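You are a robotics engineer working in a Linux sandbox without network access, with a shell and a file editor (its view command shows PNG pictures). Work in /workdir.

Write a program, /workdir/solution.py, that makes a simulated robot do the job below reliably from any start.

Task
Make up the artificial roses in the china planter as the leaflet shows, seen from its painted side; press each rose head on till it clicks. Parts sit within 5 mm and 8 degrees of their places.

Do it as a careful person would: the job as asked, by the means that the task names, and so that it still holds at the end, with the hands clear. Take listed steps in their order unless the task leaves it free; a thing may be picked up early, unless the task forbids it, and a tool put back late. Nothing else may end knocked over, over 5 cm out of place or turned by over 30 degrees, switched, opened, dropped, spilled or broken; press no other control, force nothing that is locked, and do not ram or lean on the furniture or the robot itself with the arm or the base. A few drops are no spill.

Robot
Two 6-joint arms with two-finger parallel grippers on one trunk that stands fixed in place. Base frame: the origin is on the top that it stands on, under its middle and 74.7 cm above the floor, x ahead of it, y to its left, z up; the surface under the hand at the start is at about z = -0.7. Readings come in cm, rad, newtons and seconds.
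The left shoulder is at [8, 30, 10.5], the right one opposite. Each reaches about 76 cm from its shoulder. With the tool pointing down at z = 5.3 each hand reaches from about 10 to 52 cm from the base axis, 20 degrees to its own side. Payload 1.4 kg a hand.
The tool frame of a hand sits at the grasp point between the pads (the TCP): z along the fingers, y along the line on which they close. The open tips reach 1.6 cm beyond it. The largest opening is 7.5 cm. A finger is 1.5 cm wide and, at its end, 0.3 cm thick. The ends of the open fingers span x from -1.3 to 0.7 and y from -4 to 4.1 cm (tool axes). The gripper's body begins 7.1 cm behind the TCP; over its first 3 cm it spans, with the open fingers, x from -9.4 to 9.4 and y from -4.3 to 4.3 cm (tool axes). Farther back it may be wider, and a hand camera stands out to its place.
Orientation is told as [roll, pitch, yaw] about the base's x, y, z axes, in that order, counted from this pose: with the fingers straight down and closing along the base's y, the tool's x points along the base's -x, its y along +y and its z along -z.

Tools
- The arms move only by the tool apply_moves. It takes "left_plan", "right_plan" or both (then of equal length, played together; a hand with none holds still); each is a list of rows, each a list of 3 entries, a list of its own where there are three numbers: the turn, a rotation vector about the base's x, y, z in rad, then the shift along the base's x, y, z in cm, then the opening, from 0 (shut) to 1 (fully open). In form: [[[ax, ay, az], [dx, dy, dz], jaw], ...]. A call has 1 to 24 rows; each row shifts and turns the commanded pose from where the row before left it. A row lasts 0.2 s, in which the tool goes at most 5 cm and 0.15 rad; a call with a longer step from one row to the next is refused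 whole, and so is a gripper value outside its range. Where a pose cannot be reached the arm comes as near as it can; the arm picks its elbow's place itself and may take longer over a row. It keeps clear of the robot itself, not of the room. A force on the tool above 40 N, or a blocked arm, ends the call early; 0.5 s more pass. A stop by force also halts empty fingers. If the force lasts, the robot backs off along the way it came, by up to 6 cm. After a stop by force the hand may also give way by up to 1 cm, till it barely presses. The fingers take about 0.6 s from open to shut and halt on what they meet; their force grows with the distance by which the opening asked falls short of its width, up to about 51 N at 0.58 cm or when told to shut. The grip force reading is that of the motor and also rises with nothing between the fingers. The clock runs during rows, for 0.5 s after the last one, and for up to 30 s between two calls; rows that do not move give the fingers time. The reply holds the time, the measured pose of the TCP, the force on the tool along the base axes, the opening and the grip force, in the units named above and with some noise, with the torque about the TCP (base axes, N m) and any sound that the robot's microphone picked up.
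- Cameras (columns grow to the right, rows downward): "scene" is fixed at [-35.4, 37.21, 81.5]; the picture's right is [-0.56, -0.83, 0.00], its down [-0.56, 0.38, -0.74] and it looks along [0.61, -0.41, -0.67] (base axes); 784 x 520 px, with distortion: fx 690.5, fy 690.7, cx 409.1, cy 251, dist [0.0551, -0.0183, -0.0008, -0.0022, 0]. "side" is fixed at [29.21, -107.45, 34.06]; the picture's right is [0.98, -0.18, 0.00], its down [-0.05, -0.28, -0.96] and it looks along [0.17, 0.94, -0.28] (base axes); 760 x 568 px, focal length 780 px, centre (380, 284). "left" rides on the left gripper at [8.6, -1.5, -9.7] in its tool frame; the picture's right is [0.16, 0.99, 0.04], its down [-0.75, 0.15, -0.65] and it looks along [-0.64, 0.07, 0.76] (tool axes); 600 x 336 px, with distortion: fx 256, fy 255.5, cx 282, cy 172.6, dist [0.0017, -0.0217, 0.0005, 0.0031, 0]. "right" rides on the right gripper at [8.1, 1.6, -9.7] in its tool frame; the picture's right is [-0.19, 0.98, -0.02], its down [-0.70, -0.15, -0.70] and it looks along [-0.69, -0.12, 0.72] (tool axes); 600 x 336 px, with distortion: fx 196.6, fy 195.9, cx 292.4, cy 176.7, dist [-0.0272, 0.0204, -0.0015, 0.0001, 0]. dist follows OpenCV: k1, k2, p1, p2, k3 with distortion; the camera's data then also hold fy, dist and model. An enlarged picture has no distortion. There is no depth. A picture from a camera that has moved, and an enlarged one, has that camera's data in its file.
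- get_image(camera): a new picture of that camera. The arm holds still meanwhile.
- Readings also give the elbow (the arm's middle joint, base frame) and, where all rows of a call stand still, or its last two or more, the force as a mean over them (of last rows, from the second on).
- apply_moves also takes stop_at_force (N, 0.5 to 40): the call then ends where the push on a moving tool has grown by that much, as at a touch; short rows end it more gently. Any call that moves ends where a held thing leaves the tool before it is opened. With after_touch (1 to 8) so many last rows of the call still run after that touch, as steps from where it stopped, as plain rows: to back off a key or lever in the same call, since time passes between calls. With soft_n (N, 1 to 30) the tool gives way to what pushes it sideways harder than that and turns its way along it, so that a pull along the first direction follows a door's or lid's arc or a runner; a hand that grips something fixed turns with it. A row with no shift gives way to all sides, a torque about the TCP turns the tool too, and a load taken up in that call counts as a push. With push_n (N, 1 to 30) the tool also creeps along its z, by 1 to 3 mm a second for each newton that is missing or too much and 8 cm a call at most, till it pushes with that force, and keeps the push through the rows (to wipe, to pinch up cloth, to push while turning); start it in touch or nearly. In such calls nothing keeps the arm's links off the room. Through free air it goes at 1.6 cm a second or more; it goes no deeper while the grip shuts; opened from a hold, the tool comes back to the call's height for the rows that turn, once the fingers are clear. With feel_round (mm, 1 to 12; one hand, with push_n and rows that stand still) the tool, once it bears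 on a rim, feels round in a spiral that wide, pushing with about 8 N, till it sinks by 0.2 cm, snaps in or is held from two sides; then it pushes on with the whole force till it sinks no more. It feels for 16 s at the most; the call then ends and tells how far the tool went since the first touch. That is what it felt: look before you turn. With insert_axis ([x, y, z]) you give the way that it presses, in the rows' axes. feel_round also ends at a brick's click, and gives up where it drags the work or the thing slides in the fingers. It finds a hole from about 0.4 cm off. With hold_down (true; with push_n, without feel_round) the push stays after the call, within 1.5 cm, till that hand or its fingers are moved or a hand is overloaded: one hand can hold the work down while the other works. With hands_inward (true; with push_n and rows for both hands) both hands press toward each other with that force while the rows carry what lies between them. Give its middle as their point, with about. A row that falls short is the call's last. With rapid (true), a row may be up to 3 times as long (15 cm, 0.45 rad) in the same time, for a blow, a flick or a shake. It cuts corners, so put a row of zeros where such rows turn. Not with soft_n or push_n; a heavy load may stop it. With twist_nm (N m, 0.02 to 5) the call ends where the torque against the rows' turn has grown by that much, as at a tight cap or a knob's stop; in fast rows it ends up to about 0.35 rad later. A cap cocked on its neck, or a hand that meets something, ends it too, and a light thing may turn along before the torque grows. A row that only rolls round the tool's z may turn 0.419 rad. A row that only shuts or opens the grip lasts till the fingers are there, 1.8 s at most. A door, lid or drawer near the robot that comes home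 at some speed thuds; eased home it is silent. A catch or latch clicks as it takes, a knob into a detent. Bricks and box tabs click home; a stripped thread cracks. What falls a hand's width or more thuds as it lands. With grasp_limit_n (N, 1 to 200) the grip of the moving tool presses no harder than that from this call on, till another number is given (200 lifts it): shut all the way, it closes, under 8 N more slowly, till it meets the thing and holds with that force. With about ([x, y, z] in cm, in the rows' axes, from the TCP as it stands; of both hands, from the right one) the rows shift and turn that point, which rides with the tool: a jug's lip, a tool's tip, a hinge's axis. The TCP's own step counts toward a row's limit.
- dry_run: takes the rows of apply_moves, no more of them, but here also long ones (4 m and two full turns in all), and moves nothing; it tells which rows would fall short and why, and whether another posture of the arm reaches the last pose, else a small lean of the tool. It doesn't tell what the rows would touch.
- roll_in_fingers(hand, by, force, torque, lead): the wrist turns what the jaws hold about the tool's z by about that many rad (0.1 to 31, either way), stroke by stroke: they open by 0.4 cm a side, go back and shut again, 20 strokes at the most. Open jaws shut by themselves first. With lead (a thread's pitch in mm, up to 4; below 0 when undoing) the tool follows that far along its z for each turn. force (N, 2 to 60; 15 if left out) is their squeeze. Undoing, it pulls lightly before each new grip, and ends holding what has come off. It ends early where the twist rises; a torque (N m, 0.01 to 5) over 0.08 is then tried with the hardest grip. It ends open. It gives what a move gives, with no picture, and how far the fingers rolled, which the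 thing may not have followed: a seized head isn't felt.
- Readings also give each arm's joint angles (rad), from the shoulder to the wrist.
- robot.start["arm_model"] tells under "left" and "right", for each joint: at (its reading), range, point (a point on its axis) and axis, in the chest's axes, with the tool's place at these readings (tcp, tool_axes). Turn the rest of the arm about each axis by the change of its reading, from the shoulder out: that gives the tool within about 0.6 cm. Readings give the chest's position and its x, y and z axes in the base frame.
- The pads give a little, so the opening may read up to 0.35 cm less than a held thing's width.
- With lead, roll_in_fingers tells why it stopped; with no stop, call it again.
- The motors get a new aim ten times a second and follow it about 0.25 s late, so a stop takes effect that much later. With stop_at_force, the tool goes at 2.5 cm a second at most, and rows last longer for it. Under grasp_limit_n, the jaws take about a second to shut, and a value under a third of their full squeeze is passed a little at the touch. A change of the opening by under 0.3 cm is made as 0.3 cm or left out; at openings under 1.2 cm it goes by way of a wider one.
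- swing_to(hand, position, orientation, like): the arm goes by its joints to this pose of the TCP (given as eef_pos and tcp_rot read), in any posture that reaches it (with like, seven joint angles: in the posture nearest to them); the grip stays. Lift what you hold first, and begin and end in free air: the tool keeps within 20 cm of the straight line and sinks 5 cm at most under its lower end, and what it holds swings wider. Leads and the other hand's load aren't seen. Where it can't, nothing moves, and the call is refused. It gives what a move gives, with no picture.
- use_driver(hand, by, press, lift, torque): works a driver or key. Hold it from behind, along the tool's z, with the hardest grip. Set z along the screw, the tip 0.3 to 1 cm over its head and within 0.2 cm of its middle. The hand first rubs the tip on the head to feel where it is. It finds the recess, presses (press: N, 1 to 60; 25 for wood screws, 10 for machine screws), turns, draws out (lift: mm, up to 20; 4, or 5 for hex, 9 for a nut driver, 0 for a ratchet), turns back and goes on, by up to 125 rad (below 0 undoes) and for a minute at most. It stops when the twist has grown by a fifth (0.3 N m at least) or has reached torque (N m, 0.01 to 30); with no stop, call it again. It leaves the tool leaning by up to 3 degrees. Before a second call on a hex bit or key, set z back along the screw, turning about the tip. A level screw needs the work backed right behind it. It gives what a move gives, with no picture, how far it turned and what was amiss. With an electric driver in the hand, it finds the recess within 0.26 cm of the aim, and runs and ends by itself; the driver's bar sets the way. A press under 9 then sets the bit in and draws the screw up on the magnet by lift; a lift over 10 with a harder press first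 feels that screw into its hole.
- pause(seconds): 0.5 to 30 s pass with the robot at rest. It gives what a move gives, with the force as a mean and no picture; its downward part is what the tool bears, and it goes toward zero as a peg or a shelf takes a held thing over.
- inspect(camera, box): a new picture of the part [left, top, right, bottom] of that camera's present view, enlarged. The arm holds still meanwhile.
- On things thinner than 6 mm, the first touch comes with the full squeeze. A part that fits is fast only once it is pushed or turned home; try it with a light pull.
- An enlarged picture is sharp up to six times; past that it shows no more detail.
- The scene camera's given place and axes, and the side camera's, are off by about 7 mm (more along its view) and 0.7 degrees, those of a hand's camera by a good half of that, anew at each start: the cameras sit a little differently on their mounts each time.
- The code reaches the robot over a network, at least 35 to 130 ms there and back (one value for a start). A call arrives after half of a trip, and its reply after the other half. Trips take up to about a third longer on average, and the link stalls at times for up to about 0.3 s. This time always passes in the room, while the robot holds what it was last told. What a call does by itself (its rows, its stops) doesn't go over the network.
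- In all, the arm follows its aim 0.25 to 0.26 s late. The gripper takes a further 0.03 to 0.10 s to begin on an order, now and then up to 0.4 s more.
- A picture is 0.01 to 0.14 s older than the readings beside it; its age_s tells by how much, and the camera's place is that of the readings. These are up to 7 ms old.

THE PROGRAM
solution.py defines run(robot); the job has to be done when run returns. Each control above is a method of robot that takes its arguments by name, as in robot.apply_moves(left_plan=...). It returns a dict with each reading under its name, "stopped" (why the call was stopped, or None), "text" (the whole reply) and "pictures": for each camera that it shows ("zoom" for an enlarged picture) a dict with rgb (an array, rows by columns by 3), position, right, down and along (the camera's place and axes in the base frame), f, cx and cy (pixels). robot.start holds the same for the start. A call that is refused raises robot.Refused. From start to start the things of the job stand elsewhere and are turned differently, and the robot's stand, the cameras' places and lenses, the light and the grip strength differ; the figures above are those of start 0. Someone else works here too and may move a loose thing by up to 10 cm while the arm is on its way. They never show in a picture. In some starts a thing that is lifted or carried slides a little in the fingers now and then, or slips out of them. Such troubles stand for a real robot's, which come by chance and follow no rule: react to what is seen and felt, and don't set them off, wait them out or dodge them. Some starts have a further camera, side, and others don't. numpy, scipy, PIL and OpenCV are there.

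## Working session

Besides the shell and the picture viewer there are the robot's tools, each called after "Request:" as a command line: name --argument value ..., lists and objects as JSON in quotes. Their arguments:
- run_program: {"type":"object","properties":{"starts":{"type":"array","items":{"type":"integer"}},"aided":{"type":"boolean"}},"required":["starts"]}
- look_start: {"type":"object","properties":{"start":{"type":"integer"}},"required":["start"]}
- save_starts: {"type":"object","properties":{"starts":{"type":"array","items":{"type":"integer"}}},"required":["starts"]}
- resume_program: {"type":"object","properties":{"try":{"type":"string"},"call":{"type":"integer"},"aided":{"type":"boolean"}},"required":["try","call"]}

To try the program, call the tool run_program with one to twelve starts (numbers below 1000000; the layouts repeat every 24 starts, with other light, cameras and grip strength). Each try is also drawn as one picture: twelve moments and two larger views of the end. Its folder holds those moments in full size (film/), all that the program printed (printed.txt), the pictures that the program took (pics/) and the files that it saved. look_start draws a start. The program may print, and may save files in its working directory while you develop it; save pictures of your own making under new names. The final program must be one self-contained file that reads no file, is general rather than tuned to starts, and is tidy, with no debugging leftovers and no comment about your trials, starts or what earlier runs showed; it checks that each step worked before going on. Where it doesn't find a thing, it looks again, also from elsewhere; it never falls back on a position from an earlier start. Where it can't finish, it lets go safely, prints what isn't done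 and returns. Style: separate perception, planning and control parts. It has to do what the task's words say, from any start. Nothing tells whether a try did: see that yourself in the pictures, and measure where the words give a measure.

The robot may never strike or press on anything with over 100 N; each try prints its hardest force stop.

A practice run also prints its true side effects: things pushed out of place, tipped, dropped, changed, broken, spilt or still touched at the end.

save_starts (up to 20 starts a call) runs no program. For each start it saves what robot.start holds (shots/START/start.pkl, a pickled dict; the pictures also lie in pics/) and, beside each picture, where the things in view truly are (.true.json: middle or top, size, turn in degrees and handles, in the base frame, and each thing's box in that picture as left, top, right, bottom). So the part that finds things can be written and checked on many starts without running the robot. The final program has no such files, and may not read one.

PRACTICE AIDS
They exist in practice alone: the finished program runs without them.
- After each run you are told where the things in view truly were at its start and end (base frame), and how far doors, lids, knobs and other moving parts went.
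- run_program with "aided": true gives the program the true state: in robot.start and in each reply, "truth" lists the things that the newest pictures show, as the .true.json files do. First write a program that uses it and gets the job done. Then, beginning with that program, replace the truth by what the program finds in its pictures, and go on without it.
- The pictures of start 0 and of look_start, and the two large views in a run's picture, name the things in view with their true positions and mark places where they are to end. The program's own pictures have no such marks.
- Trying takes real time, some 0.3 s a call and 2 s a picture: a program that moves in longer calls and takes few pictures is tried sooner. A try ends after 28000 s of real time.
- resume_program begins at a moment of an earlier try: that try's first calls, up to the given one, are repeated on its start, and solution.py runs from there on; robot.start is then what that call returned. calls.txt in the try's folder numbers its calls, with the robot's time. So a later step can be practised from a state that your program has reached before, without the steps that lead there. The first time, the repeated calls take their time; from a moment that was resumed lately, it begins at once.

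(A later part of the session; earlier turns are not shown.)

```bash
cd /workdir && cat src/75_skills.py
```

```text
class Fitter:
    """The hand work: takes parts, sets them down, and puts them into their places."""

    GAP = 0.45          # height over its base at which a part is lined up

    def __init__(self, station, inspector):
        self.station, self.inspector = station, inspector

    def take(self, part, grasp):
        """Closes a hand on a part."""
        if not np.isfinite(grasp.merit):
            raise Trouble(f"no hand can get at the {part.name}")
        station, arm, handling = self.station, grasp.arm, HANDLING[part.kind]
        note("take", part.name, grasp.merit, arm.hand, "tilt", np.arccos(-grasp.tool[2, 2]), grasp.tool[:3, 3], part.foot, None if grasp.spot is None else grasp.spot[:3, 3])
        if not station.other(arm).held:
            station.park(station.other(arm))
        station.move(arm, arm.chain.solve(backed(part.pose @ grasp.tool, handling.hover))[0])
        arm.set_opening(opening_for(part))
        self.inspector.confirm(arm, part)
        tool = part.pose @ grasp.tool
        for share in (0.7, 0.3):
            arm.glide(backed(tool, share * handling.hover))
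            arm.settle(backed(tool, share * handling.hover)[:3, 3], across=0.2, height=0.4, tries=2)
        arm.settle(tool[:3, 3], across=0.1)
        miss = arm.pose[:3, 3] - tool[:3, 3]
        if length(miss) > 0.5:
            raise Trouble(f"the hand did not get to the {part.name}")
        arm.set_opening(0.0, handling.force, 5)
        note("  grip", miss, arm.width, arm.force)
        if not arm.grips(part):
            raise Trouble(f"the fingers missed the {part.name}")
        closing = arm.pose[:3, 1]
        part.pose = shifted(tool @ inverse(grasp.tool), closing * (closing @ (arm.pose - tool)[:3, 3]))
        arm.hold(part)

    @staticmethod
    def work(arm, target, slack, radii):
        """Glides up or down to a pose, and wiggles if the hand gets stuck. Tells whether it got there."""
        arm.glide(target)
        for radius in radii:
            if abs((arm.pose - target)[2, 3]) > slack:
                note("  wiggle", (arm.pose - target)[:3, 3], arm.force)
                arm.wiggle(radius)
        return abs((arm.pose - target)[2, 3]) < slack

    def lift(self, arm, height):
        """Raises a held part in a straight line, as far as the arm reaches. One that stays stuck is let go."""
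        part = arm.held
        for target in shifted(arm.pose, np.linspace(0, height, 2 + int(abs(height) / 2.5))[1:, None] * UP):
            if height > 0 and arm.chain.solve(target)[1] > -0.04 and not self.work(arm, target, 1.3, (1.2, 1.8)):
                arm.reset_aim()
                self.let_go(arm, part)
                raise Trouble(f"the {part.name} did not come up")

    def let_go(self, arm, part):
        """Opens the fingers and draws them back."""
        arm.release()
        arm.set_opening(max(min(opening_for(part, RELEASE), arm.width + 2.4), arm.jaw * FULL_OPENING), rows=4)
        start = arm.pose
        for share in (0.4, 0.8):
            target = backed(start, share * HANDLING[part.kind].hover)
            if arm.chain.solve(target)[1] > -0.03:
                arm.glide(target)

    def carry(self, arm, routes, base=None):
        """Takes the held part to the start of the easiest of some routes. Gives that route's number."""
        station, part, tools = self.station, arm.held, routes @ inverse(arm.grip)
        space = station.space(arm, opening_for(part, RELEASE), [base], alone=True)
        q = arm.chain.solve(tools)[0]
        merit = place_comfort(space, part, routes, inverse(arm.grip)) - travel(q[:, 0], arm.joints) / 300
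        best = int(merit.argmax())
        note("  carry", merit[best], q[best, -1])
        if not np.isfinite(merit[best]):
            raise Trouble(f"the {part.name} cannot be placed as it is held")
        station.park(station.other(arm))
        station.move(arm, q[best, 0])
        arm.reserved = [q[best, -1], arm.chain.solve(backed(tools[best, -1], HANDLING[part.kind].hover))[0]]
        return best

    def set_down(self, arm, spot):
        """Leaves the held part on the table, in that pose or one that looks the same."""
        part = arm.held
        spots = (spot @ HANDLING[part.kind].spins)[:, None]
        spot = spots[self.carry(arm, shifted(spots, np.outer([4.0, 0.0], UP))), 0]
        arm.glide(shifted(spot, 1.5 * UP) @ inverse(arm.grip))
        for height in (0.9, 0.45, 0.1, -0.15):
            arm.settle(spot[:3, 3] + height * UP, arm.grip[:3, 3], 0.3, 0.1, 2)
            if part.foot[2] > spot[2, 3] + height + 0.25:
                break
        self.let_go(arm, part)

    def hand_over(self, grasp):
        """Holds a part out, and takes it with the other hand."""
        giver, part = grasp.arm, grasp.arm.held
        self.station.move(giver, giver.chain.solve(grasp.spot @ grasp.tool)[0])
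        if self.inspector.examine(part):
            giver.hold(part)
        self.take(part, grasp.taker)
        self.let_go(giver, part)

    def lower_block(self, arm, step):
        choice = self.carry(arm, step.routes(), step.base)
        self.inspector.watch(arm, step)
        block, route = step.part, step.routes()[choice]
        corners = block.scale * block.shape.corners
        corner = apply(arm.grip, corners[apply(route[1], corners)[:, 2].argmin()])
        dip, walls, *rest = route[1:] @ inverse(arm.grip)
        arm.glide(shifted(dip, 1.8 * UP))
        for height in (1.4, 0.0):
            arm.settle(apply(dip, corner) + height * UP, corner, 0.15, 0.2, 4)
        note("  dip", apply(arm.pose, corner) - apply(dip, corner), arm.force)
        if (apply(arm.pose, corner) - apply(dip, corner))[2] > 0.45:
            raise Trouble("the block's corner met the planter's rim")
        arm.settle(apply(walls, corner), corner, 0.2, 0.2, 1)
        for tool in rest:
            self.work(arm, tool, 0.7, (0.7, 1.0))
            note("  block", (arm.pose - tool)[:3, 3], arm.force)
        for _ in range(5):
            if arm.force[2] > 6 or step.sunk > step.depth - 0.5:
                break
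            arm.slide(-0.6 * UP, 0.3)
            note("  down", step.depth - step.sunk, arm.force)
        if step.sunk < step.depth - 1.6:
            raise Trouble("the block stuck in the planter")

    def line_up(self, arm, step):
        """Holds the part just over its base, in line with it."""
        for _ in range(4):
            goal = step.lined_up(-self.GAP)
            askew = length(rot_log((inverse(goal) @ step.part.pose)[:3, :3]))
            if askew > 0.3:
                raise Trouble(f"the {step.part.name} has turned in the fingers")
            if askew > 0.05 or length(goal[:3, 3] - step.part.foot) > 1:
                arm.glide(shifted(goal, 0.6 * UP) @ inverse(arm.grip))
            arm.settle(goal[:3, 3], arm.grip[:3, 3], 0.07)
            if not self.inspector.measure(arm, step):
                raise Trouble(f"the {step.part.name} was lost from sight")
            if step.offset < 0.15 and step.sunk < -0.1:
                return
        if step.offset > 0.6:
            raise Trouble(f"the {step.part.name} could not be brought over the {step.base.name}")

    def enter(self, arm, step):
        """Tries the part's foot lightly on its base till it goes in, lining it up anew each time."""
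        for _ in range(7):
            self.line_up(arm, step)
            foot, axis = arm.grip[:3, 3], step.base.axis
            arm.settle(step.mouth + 0.27 * axis, foot, 0.04, 0.12, 4)
            for depth in (0.3, 0.6):
                note("  enter", (step.part.foot - step.mouth + step.sunk * axis)[:2], step.sunk)
                arm.nudge(step.mouth - depth * axis - step.part.foot, foot)
                if step.sunk < depth - 0.24:
                    break
            else:
                return
            note("  MISS", step.sunk, step.offset, arm.force)
            arm.nudge((step.sunk + self.GAP) * axis, foot)
        raise Trouble(f"the {step.part.name} did not find the {step.base.name}")

    def sink(self, arm, step):
        """Lowers a stem or a leaf along its base's axis, in steps that each have to be reached."""
        for depth in np.linspace(step.sunk, step.depth - 0.12, 2 + int(abs(step.depth - step.sunk)))[1:]:
            inside = min(depth / 2, step.part.shape.bulk[0])
            arm.settle(step.mouth - (depth - inside) * step.base.axis, apply(arm.grip, UP * inside), 0.12, 0.2, 3)
            note("  sink", depth, step.sunk, step.offset, arm.force)
            if step.sunk < depth - 0.3:
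                break
        if step.sunk < 2.0:
            raise Trouble(f"the {step.part.name} stuck on the {step.base.name}")
        if self.inspector.measure(arm, step) and step.offset > 0.6:
            raise Trouble(f"the {step.part.name} went past the {step.base.name}")

    def straighten(self, arm, step):
        """Stands a stem upright in its hole, by the part that is on it. A rose that has clicked tilts with it."""
        stem, pivot, sunk = step.base, step.base.at(UP * BLOCK[2] / 2), step.sunk
        stem.pose = turned(stem.pose, rot_between(stem.axis, UP), pivot)
        if step.clicked:
            arm.set_opening(0.0, LIGHT_GRIP, 2)
            arm.glide(turned(arm.pose, rot_between(unit(step.part.foot - pivot), UP), pivot))
        arm.settle(step.mouth - sunk * UP, arm.grip[:3, 3], 0.08, 0.15, 3)
        note("  straight", step.offset, step.sunk, arm.force)

    def press(self, arm, step):
        """Presses a rose on, a little harder each time, till it clicks."""
        push, link = arm.presser(arm.grip[:3, 3]), self.station.link
        for force in np.arange(4.0, HARDEST_PRESS + 1, 3.5):
            if "snap" in link.sounds or "click" in link.sounds or step.sunk > step.depth + 0.8:
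                break
            push(force, grasp_limit_n=float(np.clip(1.5 * force, HANDLING["rose"].force, 45)))
            note("  press", force, step.sunk, step.offset, arm.force, link.sounds)
        step.clicked = "snap" in link.sounds or "click" in link.sounds
        for share in (0.4, 0.0):
            push(share * force)
        if not step.clicked:
            raise Trouble(f"the {step.part.name} did not click")

    def turn(self, step, angle):
        """Turns a stem in its hole, with its leaf, by the rose that is fast on it."""
        grasp = GraspPlanner(self.station, step).turning(angle)
        self.take(step.part, grasp)
        arm, start, pivot = grasp.arm, grasp.arm.pose, step.part.foot
        for share in np.linspace(0, 1, 2 + int(abs(angle) / 0.25))[1:]:
            arm.glide(turned(start, rot_z(share * angle), pivot))
        self.straighten(arm, step)
        self.let_go(arm, step.part)

    def place(self, arm, step):
        """Puts the held part into its place, and lets go of it."""
        kind, self.station.link.sounds = step.part.kind, ""
        if kind == "block":
            self.lower_block(arm, step)
        elif step.engaged:
            arm.glide(step.lined_up(step.sunk - 0.1) @ inverse(arm.grip))
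        else:
            self.carry(arm, step.routes(), step.base)
            self.inspector.watch(arm, step)
            self.enter(arm, step)
        if kind == "rose":
            self.straighten(arm, step)
            self.press(arm, step)
        elif kind != "block":
            self.sink(arm, step)
        if step.base.kind == "stem":
            self.straighten(arm, step)
        self.let_go(arm, step.part)


class Job:
    """Takes the leaflet's steps in their order, checks each, and puts right what went wrong."""

    ATTEMPTS = 12
    TRIES_PER_GRASP = {"block": 1, "stem": 4, "leaf": 2, "rose": 2}

    def __init__(self, robot):
        self.station, self.steps = Station(robot), []
        self.inspector = self.fitter = self.busy_with = None

    @property
    def holder(self):
        return next((arm for arm in self.station.arms if arm.held), None)

    def step_of(self, part):
        return next(step for step in self.steps if step.part is part)

    def prepare(self):
        station = self.station
        station.rise()
        leaflet = LeafletReader(station)
        leaflet.calibrate(7)
        self.inspector = Inspector(station, leaflet)
        self.fitter = Fitter(station, self.inspector)
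        leaflet.calibrate(4)
        self.inspector.take_stock()
        self.steps = plan_steps(station.parts, leaflet.colours())

    def assemble(self):
        for step in self.steps:
            if not step.done:
                self.take_step(step)

    def review(self):
        """Looks at the leaves once more, since pressing a rose on may turn its stem, and sets them right."""
        for step in self.steps:
            if step.part.kind == "leaf" and self.inspector.examine(step.part) and abs(step.twist) > 0.11:
                step.done = False
                self.take_step(step)

    def take_step(self, step):
        """Tries a step till its part is seen to sit in its place."""
        trouble, failures, self.busy_with = None, 0, step.part
        for _ in range(self.ATTEMPTS):
            try:
                if trouble:
                    self.recover(step, failures)
                trouble = None
                if self.holder or not step.seated:
                    self.attempt(step)
                if step.seated:
                    step.done = True
                    return
            except Trouble as raised:
                note("TROUBLE", raised)
                trouble, failures = raised, failures + 1
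            finally:
                for arm in self.station.arms:
                    arm.reserved = []
        raise trouble or Trouble(f"the {step.part.name} would not stay in its place")

    def attempt(self, step):
        """Puts the step's part in its place, or at least where it is better to be had."""
        crown = next((each for each in self.steps if each.base is step.base and each.clicked and each.done), None)
        if crown:
            self.busy_with = crown.part
            self.fitter.turn(crown, -step.twist)
        elif arm := self.holder or self.fetch(step):
            self.fitter.place(arm, step)
        else:
            return
        self.inspector.check(step)

    def fetch(self, step):
        """Takes the step's part and gives the arm that holds it, or None if a part had to be moved first."""
        station, part = self.station, step.part
        later = self.steps[self.steps.index(step):]
        for k, other in enumerate(later):
            if k and other.part.kind in ("leaf", "rose") and part.kind != "block":
                planner = GraspPlanner(station, other, [each.preview() for each in later[:k]])
                grasp = planner.detour() if planner.shut_in() else Grasp()
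                if grasp.merit > CRAMPED:
                    return self.relay(other.part, grasp)
        grasp = GraspPlanner(station, step).choose()
        for twin in [other.part for other in later[1:] if other.part.name == part.name and not step.engaged]:
            part.pose, twin.pose = twin.pose, part.pose
            other = GraspPlanner(station, step).direct()
            if other.merit > grasp.merit:
                grasp = other
            else:
                part.pose, twin.pose = twin.pose, part.pose
        if grasp.spot is not None:
            return self.relay(part, grasp)
        self.busy_with = part
        self.fitter.take(part, grasp)
        if part.kind == "block":
            station.bare_spots += list(part.at(grid(HOLES[1:4], [0], [0])))
        if part.kind == "block" or not step.engaged:
            self.fitter.lift(grasp.arm, HANDLING[part.kind].lift + step.sunk * step.engaged)
        return grasp.arm

    def relay(self, part, grasp):
        """Moves a part to a better spot on the table, or into the other hand. Gives the arm that can go on with it."""
        self.busy_with = part
        self.fitter.take(part, grasp)
        self.fitter.lift(grasp.arm, HANDLING[part.kind].lift)
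        if grasp.taker is None:
            self.fitter.set_down(grasp.arm, grasp.spot)
        else:
            self.fitter.hand_over(grasp)
            if grasp.taker.merit > -4:
                return grasp.taker.arm
            self.put_away(grasp.taker.arm)
        self.inspector.locate(part)
        return None

    def recover(self, step, failures):
        """Gets the hands clear after trouble, and looks where things are."""
        station, arm, part = self.station, self.holder, self.busy_with
        for each in station.arms:
            each.reset_aim()
        for free in station.free_arms:
            if station.space(free).clearance(free.joints)[0] < 0.5:
                self.fitter.let_go(free, part)
        if arm and self.step_of(part).clicked:
            self.fitter.let_go(arm, part)
        elif arm:
            self.fitter.lift(arm, 3.5 + (step.sunk if step.offset < 3 else station.floor + 1.5 - part.foot[2]))
            if failures % self.TRIES_PER_GRASP[part.kind] == 0 or part is not step.part or part.axis[2] < 0.5:
                self.put_away(arm)
        if step.base.kind == "stem":
            step.base.pose = self.step_of(step.base).seat
        if not self.holder:
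            self.inspector.retrace(self.step_of(part))
        if failures % 2 == 0 or part.kind == "block":
            self.inspector.track(step.planter, [each.part for each in self.steps if each.done])

    def put_away(self, arm):
        """Sets the held part down on a free spot."""
        planner = GraspPlanner(self.station, self.step_of(arm.held))
        self.fitter.set_down(arm, planner.parking(arm, inverse(arm.grip)))

    def finish(self):
        """Puts down what is held, takes the hands clear, and tells what is left undone."""
        for arm in sorted(self.station.arms, key=lambda arm: not arm.held) * 2:
            try:
                if arm.held:
                    self.put_away(arm)
                self.station.park(arm)
            except Trouble as trouble:
                print(f"While clearing away: {trouble}")
        for step in self.steps:
            if not step.done:
                print(f"Not done: the {step.part.name} is not in its place")


def run(robot):
    job = Job(robot)
    try:
        job.prepare()
        job.assemble()
        job.review()
    except Trouble as trouble:
        print(f"The roses are not made up: {trouble}")
    job.finish()
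```

```bash
cd /workdir && cat src/60_arm.py
```

```text
# =============================================================================================
# Control
# =============================================================================================

FRICTION_BAND = np.array([5.0, 11.0, 12.0, 12.5, 10.0, 5.5]) / 1000   # a joint trails its aim by this
JOINT_STIFFNESS = np.array([80.0, 80.0, 80.0, 10.0, 10.0, 10.0])      # N m per rad
AIM_TRIES = grid(*[np.linspace(-1, 1, 9)] * 3)
AIM_SCATTER = grid(*[(-0.05, 0.05)] * 3)


class Link:
    """Makes the calls to the robot, and hands the readings in each reply to both arms."""

    def __init__(self, robot):
        self.robot, self.arms, self.sounds = robot, [], ""

    def call(self, name, **arguments):
        try:
            reply = getattr(self.robot, name)(**arguments)
        except self.robot.Refused as refusal:
            raise Trouble(f"{name} was refused: {refusal}") from refusal
        for arm in self.arms:
            if arm.hand + "_eef_pos" in reply:
                arm.take_reading(reply)
        self.sounds += str(reply.get("heard") or "")
        return reply


class Arm:
    """Moves one arm in calibrated coordinates, allowing for its friction, play and sag."""

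    def __init__(self, link, hand):
        self.link, self.hand, self.motors = link, hand, MOTORS[hand]
        self.band, self.play = np.array([-FRICTION_BAND, FRICTION_BAND]), np.zeros(6)
        self.jaw, self.read, self.held, self.grip = 1.0, None, None, None
        self.reserved = []          # postures that the other arm has to leave free
        self.take_reading(link.robot.start)
        self.aim = self.motors.forward(self.read)
        self.lens = link.robot.start["pictures"][hand]
        axes = rot_exp(rot_log(np.c_[self.lens["right"], self.lens["down"], self.lens["along"]]))
        self.given_mount = inverse(self.aim) @ pose(axes, self.lens["position"])
        self.adopt(Calibration(hand, self.given_mount))

    def adopt(self, calibration):
        self.chain, self.mount = calibration.chain, calibration.mount
        self.bias, self.backlash = calibration.bias, calibration.backlash

    def take_reading(self, reply):
        position, orientation, a = (reply[f"{self.hand}_{name}"] for name in ("eef_pos", "tcp_rot", "joint angles"))
        self.posture, side = {"position": position, "orientation": orientation, "like": a}, SIDE[self.hand]
        q = self.motors.solve(pose(Rotation.from_euler("xyz", orientation).as_matrix() @ TOOL_DOWN, position))[0]
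        coarse = np.array([-side * a[0], a[1], a[3], a[4], -side * (a[5] - math.pi / 2), -side * a[6]])
        q = q if np.abs(q - coarse).max() < 0.05 else coarse
        if self.read is not None:
            self.play = np.clip(self.play + (q - self.read) / np.maximum(self.backlash, 1e-5), -1, 1)
        self.read = q
        self.width = float(reply[self.hand + "_gripper_width"])
        self.force = np.array(reply[self.hand + "_wrist_force"], float)
        if self.held:
            self.bring_along(self.held)

    def hold(self, part):
        """From now on the part, as it is placed, rides with the hand."""
        self.held, self.grip = part, inverse(self.pose) @ part.pose
        self.bring_along(part)

    def bring_along(self, part):
        """Moves a held part with the hand. Leaves and roses give in the grip."""
        part.pose = self.pose @ self.grip
        if part.kind in ("leaf", "rose"):
            full = 2 * part.scale * (PETALS[1][0] if self.width > 2.2 else HUB_RADIUS)
            squash = np.clip(1 - (self.width + 0.08) / full, 0, 0.35)
            part.form = np.eye(3) - squash * np.outer(self.grip[1, :3], self.grip[1, :3])

    def release(self):
        if self.held:
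            self.held.form = np.eye(3)
        self.held = None

    def grips(self, part):
        """Whether the fingers stand about as far apart as the part is thick."""
        handling = HANDLING[part.kind]
        return handling.least < self.width / part.scale < handling.most

    @property
    def joints(self):
        return self.read + self.bias(self.read) + sag(self.read) - self.backlash * self.play

    @property
    def pose(self):
        return self.chain.forward(self.joints)

    @property
    def parked(self):
        return np.array([1.0 * SIDE[self.hand], -0.55, 1.45, 1.35, 0, 0])

    def balls(self, q=None):
        return np.column_stack(arm_balls(self.chain.links(self.joints if q is None else q), self.width, self.mount))

    def motor_angles(self, q):
        return q - self.bias(q) - sag(q)

    def lead(self):
        """How far each joint's aim lies ahead of its reading."""
        return self.motors.solve(self.aim)[0] - self.read

    def send(self, aims, **options):
        """Plays a list of aims for the tool, one row each."""
        for first in range(0, len(aims), 24):
            rows, aim = [], self.aim
            for T in aims[first:first + 24]:
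                turn = np.round(rot_log(T[:3, :3] @ aim[:3, :3].T), 3)
                shift = np.round(T[:3, 3] - aim[:3, 3], 2)
                aim = pose(rot_exp(turn) @ aim[:3, :3], aim[:3, 3] + shift)
                rows.append([turn.tolist(), shift.tolist(), self.jaw])
            reply = self.link.call("apply_moves", **{self.hand + "_plan": rows}, **options)
            self.aim, stopped = aim, reply["stopped"] or ""
            if stopped or any("out of reach" in key for key in reply):
                for arm in self.link.arms:
                    arm.reset_aim()
                if not stopped and length((self.aim - aim)[:3, 3]) > 1.5:
                    stopped = "out of reach"
            for arm in self.link.arms:
                arm.check_hold(stopped)
            if stopped:
                raise Trouble(f"the {self.hand} arm stopped short: {stopped}")

    def reset_aim(self):
        """Aims the arm at where it is, since after a stop the robot's aim is not known."""
        self.aim = self.motors.forward(self.read)
        with contextlib.suppress(Trouble):
            self.link.call("swing_to", hand=self.hand, **self.posture)

    def check_hold(self, stopped):
        part = self.held
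        if part and ("left the tool" in stopped or not self.grips(part)):
            self.release()
            raise Dropped(f"the {part.name} slipped out of the fingers")

    def rows_along(self, corners, speed):
        """Aims for a run through motor angles that eases in and out."""
        fine = np.vstack([np.linspace(a, b, 3 + int(np.abs(b - a).max() / 0.05))[:-1]
                          for a, b in zip(corners, corners[1:])] + [corners[-1]])
        change = np.diff(self.motors.forward(fine), axis=0)
        effort = np.max([length(change[:, :3, 3]) / 4.4, np.abs(np.diff(fine, axis=0)).max(1) / 0.2,
                         np.linalg.norm(change[:, :3, :3], axis=(1, 2)) / math.sqrt(2) / 0.135], axis=0)
        along = np.r_[0, np.cumsum(effort + 1e-6)] / speed
        pace = np.r_[0.5, np.ones(math.ceil(along[-1]) - 1), 0.5]
        marks = np.cumsum(pace) / pace.sum() * along[-1]
        rows = np.array([np.interp(marks, along, fine[:, j]) for j in range(6)]).T
        return list(self.motors.forward(np.clip(rows, JOINT_LOW + 0.012, JOINT_HIGH - 0.012)))

    def follow(self, path, speed=1.0, smooth=False):
        """Runs through joint-space waypoints, resting at each unless they lie on a smooth line."""
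        corners = [self.motors.solve(self.aim)[0]] + [self.motor_angles(q) for q in path]
        aims = []
        for run in [corners] if smooth else zip(corners, corners[1:]):
            aims += self.rows_along(run, speed)
            aims.append(aims[-1])
        self.band += 0.3 * (np.array([-FRICTION_BAND, FRICTION_BAND]) - self.band)
        self.send(aims + aims[-1:])

    def glide(self, target, speed=0.3):
        """Moves the tool to a pose on a straight line, each joint's aim leading by its friction."""
        start = self.pose
        shares = np.linspace(0, 1, 5)[:, None]
        turn = rot_log(target[:3, :3] @ start[:3, :3].T)
        line = pose(rot_exp(shares * turn) @ start[:3, :3], start[:3, 3] + shares * (target[:3, 3] - start[:3, 3]))
        q, room = self.chain.solve(line)
        if room[1:].min() < -0.05:
            raise Trouble(f"a straight move of the {self.hand} arm is out of reach")
        steps = np.diff(q, axis=0)
        self.follow(np.vstack([q[0] + 0.1 * steps[0], q[1:]])
                    + 0.8 * FRICTION_BAND * np.tanh(np.vstack([steps[0], steps]) / 0.002), speed, smooth=True)

    def slide(self, shift, pace=1.0):
        """Shifts the aim along a straight line, pace cm a row."""
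        count = max(1, math.ceil(length(shift) / pace))
        self.send([shifted(self.aim, shift * (k + 1) / count) for k in range(count)])

    def wiggle(self, radius):
        """Runs the aim once round a level circle, which frees a part that has jammed."""
        circle = heading(np.linspace(0, 2.5 * math.pi, 14)) * np.r_[0.5, np.ones(12), 0.5][:, None]
        self.send([*shifted(self.aim, radius * circle), self.aim])

    def nudge(self, shift, point=(0, 0, 0), weights=(1, 1, 0.5), pace=0.6):
        """Shifts a point of the tool, picking the aim that gets it there through the joints' friction."""
        links = self.motors.links(self.read)
        response = jacobian(links, apply(links[-1], point))[:3]
        to_joints = np.linalg.inv(jacobian(links, links[-1][:3, 3]))[:, :3]
        lead, before, best = self.lead(), self.read, np.array(shift, float)
        for reach in (1.2, 0.35, 0.1, 0.03):
            tries = best + reach * AIM_TRIES
            leads = lead + (tries[:, None] + AIM_SCATTER) @ to_joints.T
            steps = leads - np.clip(leads, *self.band)
            slack = np.clip(steps, -self.backlash * (1 + self.play), self.backlash * (1 - self.play))
            misses = ((steps - slack) @ response.T - shift) * weights
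            cost = (misses ** 2).sum(2).mean(1) + 1e-5 * (((leads - steps) / FRICTION_BAND) ** 2).sum(2).mean(1)
            best = tries[np.argmin(cost)]
        self.slide(best, pace)
        lead, step = self.lead(), self.read - before
        for row, sign in enumerate((-1, 1)):
            at_edge = (sign * step > 0.002 + 2 * self.backlash) | (sign * lead > sign * self.band[row])
            limits = np.sort([sign * 0.1 * FRICTION_BAND, sign * 2.2 * FRICTION_BAND], axis=0)
            self.band[row] = np.clip(self.band[row] + 0.5 * at_edge * (lead - self.band[row]), *limits)

    def settle(self, target, point=(0, 0, 0), across=0.05, height=0.12, tries=6):
        """Brings a point of the tool to a place, within the given errors if it can."""
        for attempt in range(tries):
            miss = target - apply(self.pose, point)
            if length(miss[:2]) < across * (1 + 0.1 * attempt) and abs(miss[2]) < height:
                return True
            if attempt and length(self.force) > 9:
                break
            self.nudge(miss, point, (1, 1, min(1.0, 1.3 * across / height)))
        return False

    def presser(self, point):
        """Gives a function that pushes a point of the tool straight down with a force, keeping it in line."""
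        start, correction = self.motors.forward(self.read), np.zeros(6)

        def push(force, **options):
            tool = shifted(start, UP * (self.motors.forward(self.read) - start)[2, 3])
            q = self.motors.solve(tool)[0]
            correction[:] = np.clip(correction + 0.6 * (q - self.read), -0.08, 0.08)
            torque = jacobian(self.motors.links(q), apply(tool, point))[2] * force / 100
            aims = self.rows_along([self.motors.solve(self.aim)[0], q + correction - torque / JOINT_STIFFNESS], 0.4)
            self.send(aims + aims[-1:], **options)
        return push

    def set_opening(self, width, force=None, rows=3):
        self.jaw = float(np.clip(width / FULL_OPENING, 0, 1))
        self.send([self.aim] * rows, **({"grasp_limit_n": float(force)} if force else {}))

    def photograph(self, points=None, margin=0.0):
        """An undistorted picture from the hand's camera, enlarged round the points if some are given."""
        lens = View(self.lens, self.pose @ self.mount)
        low, high = np.zeros(2), lens.size
        if points is not None:
            pixels = np.clip(lens.project(points), 0, lens.size)
            span = (np.ptp(pixels, axis=0) + 2 * margin * lens.pixels_per_cm(points.mean(0))) / lens.size
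            span = np.clip(span.max(), 1 / 6, 1) * lens.size
            low = np.clip((pixels.min(0) + pixels.max(0) - span) / 2, 0, lens.size - span)
            high = low + span
        return self.link.call("inspect", camera=self.hand, box=[round(v) for v in (*low, *high)])["pictures"]["zoom"]
```

```bash
cd /workdir && cat dev/hook.py && cat src/70_inspect.py
```

```text
import weakref, resource, pickle, time, io, traceback
np.set_printoptions(precision=2, suppress=True, linewidth=220)
_T0 = time.time(); TRUTH = []; _PICS = {}
def note(*a):
    print(f"[{time.time()-_T0:.0f}|{time.process_time():.0f}|{Spy.calls}]", *[round(float(v), 2) if isinstance(v, (float, np.floating)) else v for v in a], file=open("notes.txt", "a"))
DRIFT = {}
def note_drift(seen, drifts, pivot):
    for row in seen:
        for p, d in zip(row, drifts):
            if p: DRIFT[p.view.camera.tobytes()] = d
class Spy:
    calls = 0
    def __init__(s, r): s.r = r; s.start = r.start; s.Refused = r.Refused; s.eat("start", {}, r.start)
    def eat(s, name, k, reply):
        with open("calls.pkl", "ab") as f: pickle.dump((Spy.calls, name, k, {a: b for a, b in reply.items() if a not in ("pictures", "text")}), f)
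        reply.pop("truth", None)
        for p in (reply.get("pictures") or {}).values():
            if name == "inspect": p["rgb"] = np.ascontiguousarray(p["rgb"]); _PICS[id(p["rgb"])] = Spy.calls, weakref.finalize(p["rgb"], _PICS.pop, id(p["rgb"]), None)
        if reply.get("stopped") or reply.get("heard"): note("  !!", name, reply.get("stopped"), reply.get("heard"))
    def __getattr__(s, name):
        def call(**k):
            Spy.calls += 1; reply = getattr(s.r, name)(**k); s.eat(name, k, reply); return reply
        return call
class _P(pickle.Pickler):
    def persistent_id(s, o):
        if isinstance(o, Spy): return ("robot", 0)
        if isinstance(o, type) and globals().get(o.__name__) is o: return ("class", o.__name__)
        if isinstance(o, Shape): return ("shape", next(n for n, x in SHAPES.items() if x is o))
        if isinstance(o, np.ndarray) and o.ndim == 3 and o.dtype == np.uint8: return ("pic", (_PICS[id(o)][0] if id(o) in _PICS else -1, o.shape))
@functools.cache
def _files(folder):
    import glob
    files = sorted(glob.glob(folder + "/pics/*_zoom.png"), key=lambda f: int(f.split("/")[-1].split("_")[0]))
    calls = [r[0] for r in _records(folder + "/calls.pkl") if r[1] == "inspect"]
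    return dict(zip(calls[::-1], files[::-1]))
def _load(data, folder, robot=None):
    class U(pickle.Unpickler):
        def persistent_load(s, p):
            if p[0] == "pic":
                im = cv2.imread(_files(folder)[p[1][0]]) if p[1][0] >= 0 else None
                return np.zeros(p[1][1], np.uint8) if im is None else np.ascontiguousarray(im[..., ::-1])
            return robot if p[0] == "robot" else globals()[p[1]] if p[0] == "class" else SHAPES[p[1]]
    import zlib
    return U(io.BytesIO(zlib.decompress(data))).load()
def _records(path):
    with open(path, "rb") as f:
        while True:
            try: yield pickle.load(f)
            except (EOFError, pickle.UnpicklingError): return
def _snap(cls, name):
    plain = getattr(cls, name)
    def wrapped(*a, **k):
        import zlib
        b = io.BytesIO(); _P(b).dump(a)
        with open("snaps.pkl", "ab") as f: pickle.dump((Spy.calls, name, zlib.compress(b.getvalue(), 1)), f)
        return plain(*a, **k)
    setattr(cls, name, wrapped)
def true_part(t):
    n = t["name"].replace("china ", "").replace("stem block", "block").replace("flower ", "").replace(" pair", "").replace(" head", "")
    if n not in SHAPES: return None
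    sh = SHAPES[n]; ext = np.ptp(sh.corners, axis=0)
    sc = t["size"][2] / (2 * sh.bulk[0]) if "stem" in n else max(t["size"][:2]) / {"planter": 26.5, "block": 25.1, "leaf": 11.1}.get(n, 4.7)
    R = rot_z(np.radians(t["yaw"] + 90 * (n == "leaf")))
    p = Part(n, pose(R, np.array(t["centre"]) - UP * t["size"][2] / 2), sc); p.t = t; return p
RESUME = None
KIT = ("planter", "block", *STEM_ROW, "leaf", *[c + " rose" for c in ROSE_COLOURS])
_run = run
def run(robot):
    for c, n in ((Inspector, "fit"), (Inspector, "fit_joint"), (Job, "take_step"), (Job, "fetch"), (Survey, "find_kit"), (Survey, "find"), (Fitter, "carry"), (Job, "finish")): _snap(c, n)
    robot = Spy(robot)
    try:
        if RESUME:
            folder = "/workdir/runs/" + RESUME[0]
            job = _load([r for r in _records(folder + "/snaps.pkl") if r[0] == RESUME[1] and r[1] in ("take_step", "finish", "fetch")][0][2], folder, robot)[0]
            job.steps = job.steps[:RESUME[2]]
            try: job.assemble(); job.review()
            except Trouble as t: print("gave up", t)
            job.finish()
        else: _run(robot)
    except Exception:
        note(traceback.format_exc()); print(traceback.format_exc()[-700:])
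    note("END", resource.getrusage(resource.RUSAGE_SELF).ru_maxrss // 1024, "MB")


class Inspector:
    """Finds the parts with the hands' cameras, and keeps their poses up to date."""

    SURE = 0.5          # share of a part that has to show its colour for a fit to count
    DOUBTS = {"planter": doubt(0.8, 0.6, 0.0, 0.06, 0.02), "block": doubt(0.8, 0.6, 0.02, 0.06, 0.02),
              "stem": doubt(0.5, 0.6, 0.04, 0.05), "leaf": doubt(0.7, 0.6, 0.06, 0.1), "rose": doubt(0.7, 0.6, 0.06, 0.1)}
    HELD_DOUBTS = {"block": doubt(0.4, 0.4, 0.04, 0.02), "stem": doubt(0.25, 0.35, 0.06),
                   "leaf": doubt(0.3, 0.3, 0.1, 0.08), "rose": doubt(0.35, 0.35, 0.1)}
    BASE_DOUBTS = {"planter": doubt(0.4, 0.3, 0.0, 0.015), "block": doubt(0.3, 0.3, 0.004, 0.012),
                   "stem": doubt(0.45, 0.3, 0.02)}
    JOINT_ELEVATIONS = {"block": (0.25, 0.8), "stem": (0.4, 0.85), "leaf": (0.0, 0.5), "rose": (-0.05, 0.35)}

    def __init__(self, station, leaflet):
        self.station = station
        views = station.overview(station.table, 14)
        self.palette = Palette({hand: np.median(whites, axis=0) for hand, whites in leaflet.whites.items()}, views)
        for more in (8, 8, 0):
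            survey = Survey(views, self.palette, station.table)
            parts, unsure = survey.find_kit(leaflet.floor)
            if not (unsure and more):
                break
            views += station.overview(station.table, more)
        station.parts, station.floor = parts, parts[0].foot[2]
        station.table = station.table[within(survey.region, station.table, -3.0)]
        station.fixtures.update(rack=rack_solid(rack_round(parts[2:7], station.floor), parts[0].scale),
                                wall=wall_solid(leaflet.sheet, parts))

    def take_stock(self):
        """Looks closely at every part; the planter and the block give the kit's size and the table's height."""
        station = self.station
        planter, block = station.parts[:2]
        self.locate(planter), self.locate(block)
        station.floor, scale = np.mean([(part.foot[2], part.scale) for part in (planter, block)], axis=0)
        for part in station.parts:
            part.scale = scale
        if self.painted_side(planter) > 0:
            planter.pose = planter.pose @ pose(rot_z(math.pi))
        station.parts[2:7] = self.racked_stems(station.parts[2:7])
        for part in [part for part in station.parts[2:] if not self.examine(part)]:
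            self.locate(part)

    def racked_stems(self, stems):
        """The stems in the rack, told apart in views from beside it."""
        station, scale, views = self.station, stems[0].scale, []
        rack = rack_round(stems, station.floor)
        tips = apply(rack, scale * grid(RACK_HOLES, [0], [7.0, 20.0]))
        for low, high in ((0.05, 0.45), (0.3, 0.8), (0.1, 0.6), (0.3, 1.0)):
            beside = [apply(rack, 99 * ALONG)] + [view.eye for view in views[-1:]]
            views += filter(None, [station.look_at(tips, 2.0, (low, high), beside, stems)])
            if len(views) > 1:
                clear, found = Survey(views, self.palette, tips).stems_in(rack, scale)
                if clear > 0.35:
                    station.fixtures["rack"] = rack_solid(rack_round(found, station.floor), scale)
                    return found
        return stems

    def painted_side(self, planter):
        """The sign of the planter's y on its painted side."""
        station, eyes = self.station, []
        near = -np.sign(planter.pose[:3, 1] @ planter.foot)
        for side in (near, -near) * 3:
            face = planter.at(grid(np.linspace(-5, 5, 60), [side * (PLANTER[1] / 2 + 0.05)], np.linspace(1.6, 4.0, 12)))
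            view = station.look_at(face[::53], 1.5, (0.15, 0.95), [planter.at(ALONG * 99), *eyes[-1:]])
            if view:
                shown, middle = view.shows(face, 2, station.wedges()), face.mean(0)
                detail = view.pixels_per_cm(middle) * side * unit(view.eye - middle) @ planter.pose[:3, 1]
                if shown.mean() > 0.4 and detail > 6:
                    paint = sample(np.float32(self.palette.mask(view, "paint")), view.project(face[shown])[None]).mean()
                    note("paint", side, near, paint, detail)
                    if not 0.01 < paint < 0.04:
                        return side if paint > 0.02 else -side
                eyes.append(view.eye)
        raise Trouble("the planter's painted side could not be told")

    def fit(self, part, views, spread, guesses=None):
        """Fits a part to views. If they do not bear it out, it is left as it was."""
        before = part.pose, part.scale
        if place_part(part, views, self.palette, self.station.wedges([part]), spread, guesses) > self.SURE:
            return True
        part.pose, part.scale = before
        return False

    def examine(self, part):
        """Looks at a part from two sides; tells whether it is about where it was believed to be."""
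        station, views = self.station, []
        lying = is_lying(part, station.floor)
        for elevation in ((0.6, 1.25), (0.15, 0.7)) if lying else ((0.1, 0.8), (0.1, 0.6)):
            sight = [view.eye for view in views], [part]
            view = (station.look_at(part.extent(), 3.0, elevation, *sight)
                    or station.look_at(part.extent(), 3.0, (-0.4, 1.5), *sight))
            views += [view] if view else []
        return self.fit(part, views, self.DOUBTS[part.kind], resting_poses(part, station.floor))

    def search(self, part, radius):
        """Looks over the table within a radius of a lost part, and puts it where it most likely is."""
        station = self.station
        cells = station.table[length((station.table - part.middle)[:, :2]) < radius]
        if len(cells) < 8:
            return
        survey = Survey(station.overview(cells, min(5 + len(cells) // 25, 14)), self.palette, cells)
        survey.hide([other for other in station.parts if other is not part])
        spread = self.DOUBTS[part.kind]
        found = [survey.find(part.name, station.floor, part.scale, spread, rest) for rest in REST_POSES[part.kind][:3]]
        part.pose = max(found, key=lambda item: item[0])[1].pose

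    def locate(self, part):
        """Makes sure of a part's pose, and searches for it if it has gone."""
        for radius in (0, 18, 200, 200):
            if radius:
                self.search(part, radius)
            if self.examine(part):
                return
        raise Trouble(f"the {part.name} was not found")

    def retrace(self, step):
        """Finds a part that was let go or lost; if that was over its base, it has most likely sunk to its seat."""
        part, before = step.part, step.part.pose
        if step.offset < 3:
            part.pose = step.seat
            if self.examine(part):
                return
            part.pose = before
        self.locate(part)

    def track(self, planter, mounted):
        """Makes sure of the planter's pose; if it has moved, the parts mounted in it go with it."""
        before, corners = planter.pose, planter.extent()
        self.locate(planter)
        if planter.pose[:3, 0] @ before[:3, 0] < 0:
            planter.pose = planter.pose @ pose(rot_z(math.pi))
        if length(planter.extent() - corners).max() < 0.8:
            planter.pose = before
        for part in mounted:
            part.pose = planter.pose @ inverse(before) @ part.pose

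    def confirm(self, arm, part):
        """Checks that a part still lies before the hand, and corrects its place across the fingers."""
        station, before, middle = self.station, part.pose, part.middle
        view = station.view(arm, part.extent(), 2.5)
        if view.shows(np.vstack([part.extent(), middle]), 0, station.wedges([part])).mean() < 0.3:
            return
        spread = doubt(0.6, 0.2, 0.01, 0.05)
        if not self.fit(part, [view], spread) or length(part.middle - middle) > 1.0:
            raise Trouble(f"the {part.name} is not where it was")
        closing = arm.pose[:3, 1]
        note("  confirm", (part.middle - middle) @ arm.pose[:3, :3])
        part.pose = shifted(before, closing * (closing @ (part.middle - middle)))

    def watch(self, arm, step):
        """Finds a held part and its base in the same pictures, with the other hand brought up to look on."""
        station, part, base = self.station, step.part, step.base
        points, before = self.joint_points(step), (part.pose, base.pose)
        views = [station.view(arm, points, 1.5)]
        eyes = [view.eye for view in views if view.shows(points).mean() > 0.4]
        for widen in (1, 1, 2, 3):
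            view = station.look_at(points, 1.5, self.JOINT_ELEVATIONS[part.kind], eyes, [part, base])
            view = view or station.look_at(points, 1.5, (-0.1, 1.1), eyes, [part, base])
            if view:
                views.append(view), eyes.append(view.eye)
            if len(eyes) > 1:
                part.pose, base.pose = before
                eyes = self.fit_joint(arm, step, views, widen)
                if self.crossing(eyes, step.mouth) > 0.35:
                    return arm.hold(part)
        part.pose, base.pose = before
        raise Trouble(f"the {part.name} could not be seen over the {base.name}")

    def measure(self, arm, step):
        """Looks again at a held part and its base. Tells whether both were seen."""
        station, points, before = self.station, self.joint_points(step), (step.part.pose, step.base.pose)
        views = [station.view(each, points, 1.0) for each in station.arms]
        eyes = self.fit_joint(arm, step, views, 0)
        if self.crossing(eyes, step.mouth) < 0.35 and step.sunk < 0:
            view = station.look_at(points, 1.0, self.JOINT_ELEVATIONS[step.part.kind], eyes, [step.part, step.base])
            if view:
                step.part.pose, step.base.pose = before
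                eyes = self.fit_joint(arm, step, views + [view], 0)
        if not eyes:
            step.part.pose, step.base.pose = before
        arm.hold(step.part)
        return bool(eyes)

    @staticmethod
    def joint_points(step):
        if step.part.kind == "block":
            return np.vstack([step.part.extent(), step.base.extent()])
        low = 0.1 if step.part.kind == "stem" else -1.5 - max(step.sunk, 0)
        return np.vstack([step.mouth + ring(0.7, z, 4)[1:] for z in np.linspace(low, max(1 - step.sunk, low + 2), 3)])

    @staticmethod
    def crossing(eyes, point):
        """The sine of the widest angle, seen from above, at which two eyes' lines of sight cross at a point."""
        bearings = np.array([bearing(eye - point) for eye in eyes])
        return np.abs(np.sin(bearings[:, None] - bearings)).max(initial=0.0)

    def fit_joint(self, arm, step, views, widen):
        """Fits a held part and its base, after a search if widen > 0. Gives the eyes of the views that show both."""
        part, base, wedges = step.part, step.base, self.station.wedges
        spreads = [self.HELD_DOUBTS[part.kind], self.BASE_DOUBTS[base.kind]]
        if widen:
            for thing, spread, pivot in zip((part, base), spreads, (arm.pose[:3, 3], step.mouth)):
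                seen = patches(thing, views, self.palette, wedges([thing]), widen, 8 if part.kind == "block" else 14)
                slides = (0, -1.2, 1.2, -2.4, 2.4, -3.6, 3.6) if part.kind == "block" else (0,)
                guesses = shifted(thing.pose, np.outer(slides, thing.pose[:3, 0]))
                search_guesses(thing, [patch for patch in seen if patch], guesses, widen * spread, widen * spread, pivot)
        spreads = [np.minimum(spread, doubt(0.2, 0.2, 0.05, 0.05)) for spread in spreads]
        seen = [patches(thing, views, self.palette, wedges([thing]), 0.3, 16 if part.kind == "block" else 35)
                for thing in (part, base)]
        drifts = [0.04 if view.hand == arm.hand else 0.35 for view in views]
        support, cov = fit_edges([part, base], seen, spreads, drifts, step.mouth)
        note("  joint", widen, support.ravel(), [round(float(colour_share(s)), 2) for s in seen], "rel", part.foot - step.mouth, "tilt", part.axis[:2], base.axis[:2], "twist", step.twist,
             "sd", np.sqrt(np.diag(cov)[3:6] + np.diag(cov)[10:13] - 2 * np.diag(cov[3:6, 10:13])), "slip", apply(inverse(arm.pose), part.foot) - arm.grip[:3, 3], "cross", self.crossing([v.eye for v in views], step.mouth))
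        return [view.eye for view, share in zip(views, support.min(0)) if share > 0.3]

    def check(self, step):
        """Finds a part that was let go at its seat, first from where the hands are."""
        part = step.part
        views = [self.station.view(arm, part.extent(), 1.5) for arm in self.station.arms]
        if not (self.fit(part, views, self.DOUBTS[part.kind] * [1, 1, 1, 0.5, 0.5, 0.5, 0.01]) and step.seated):
            self.retrace(step)
        note("check", part.name, "offset", step.offset, "high", step.depth - step.sunk, "twist", step.twist, step.seated)
```

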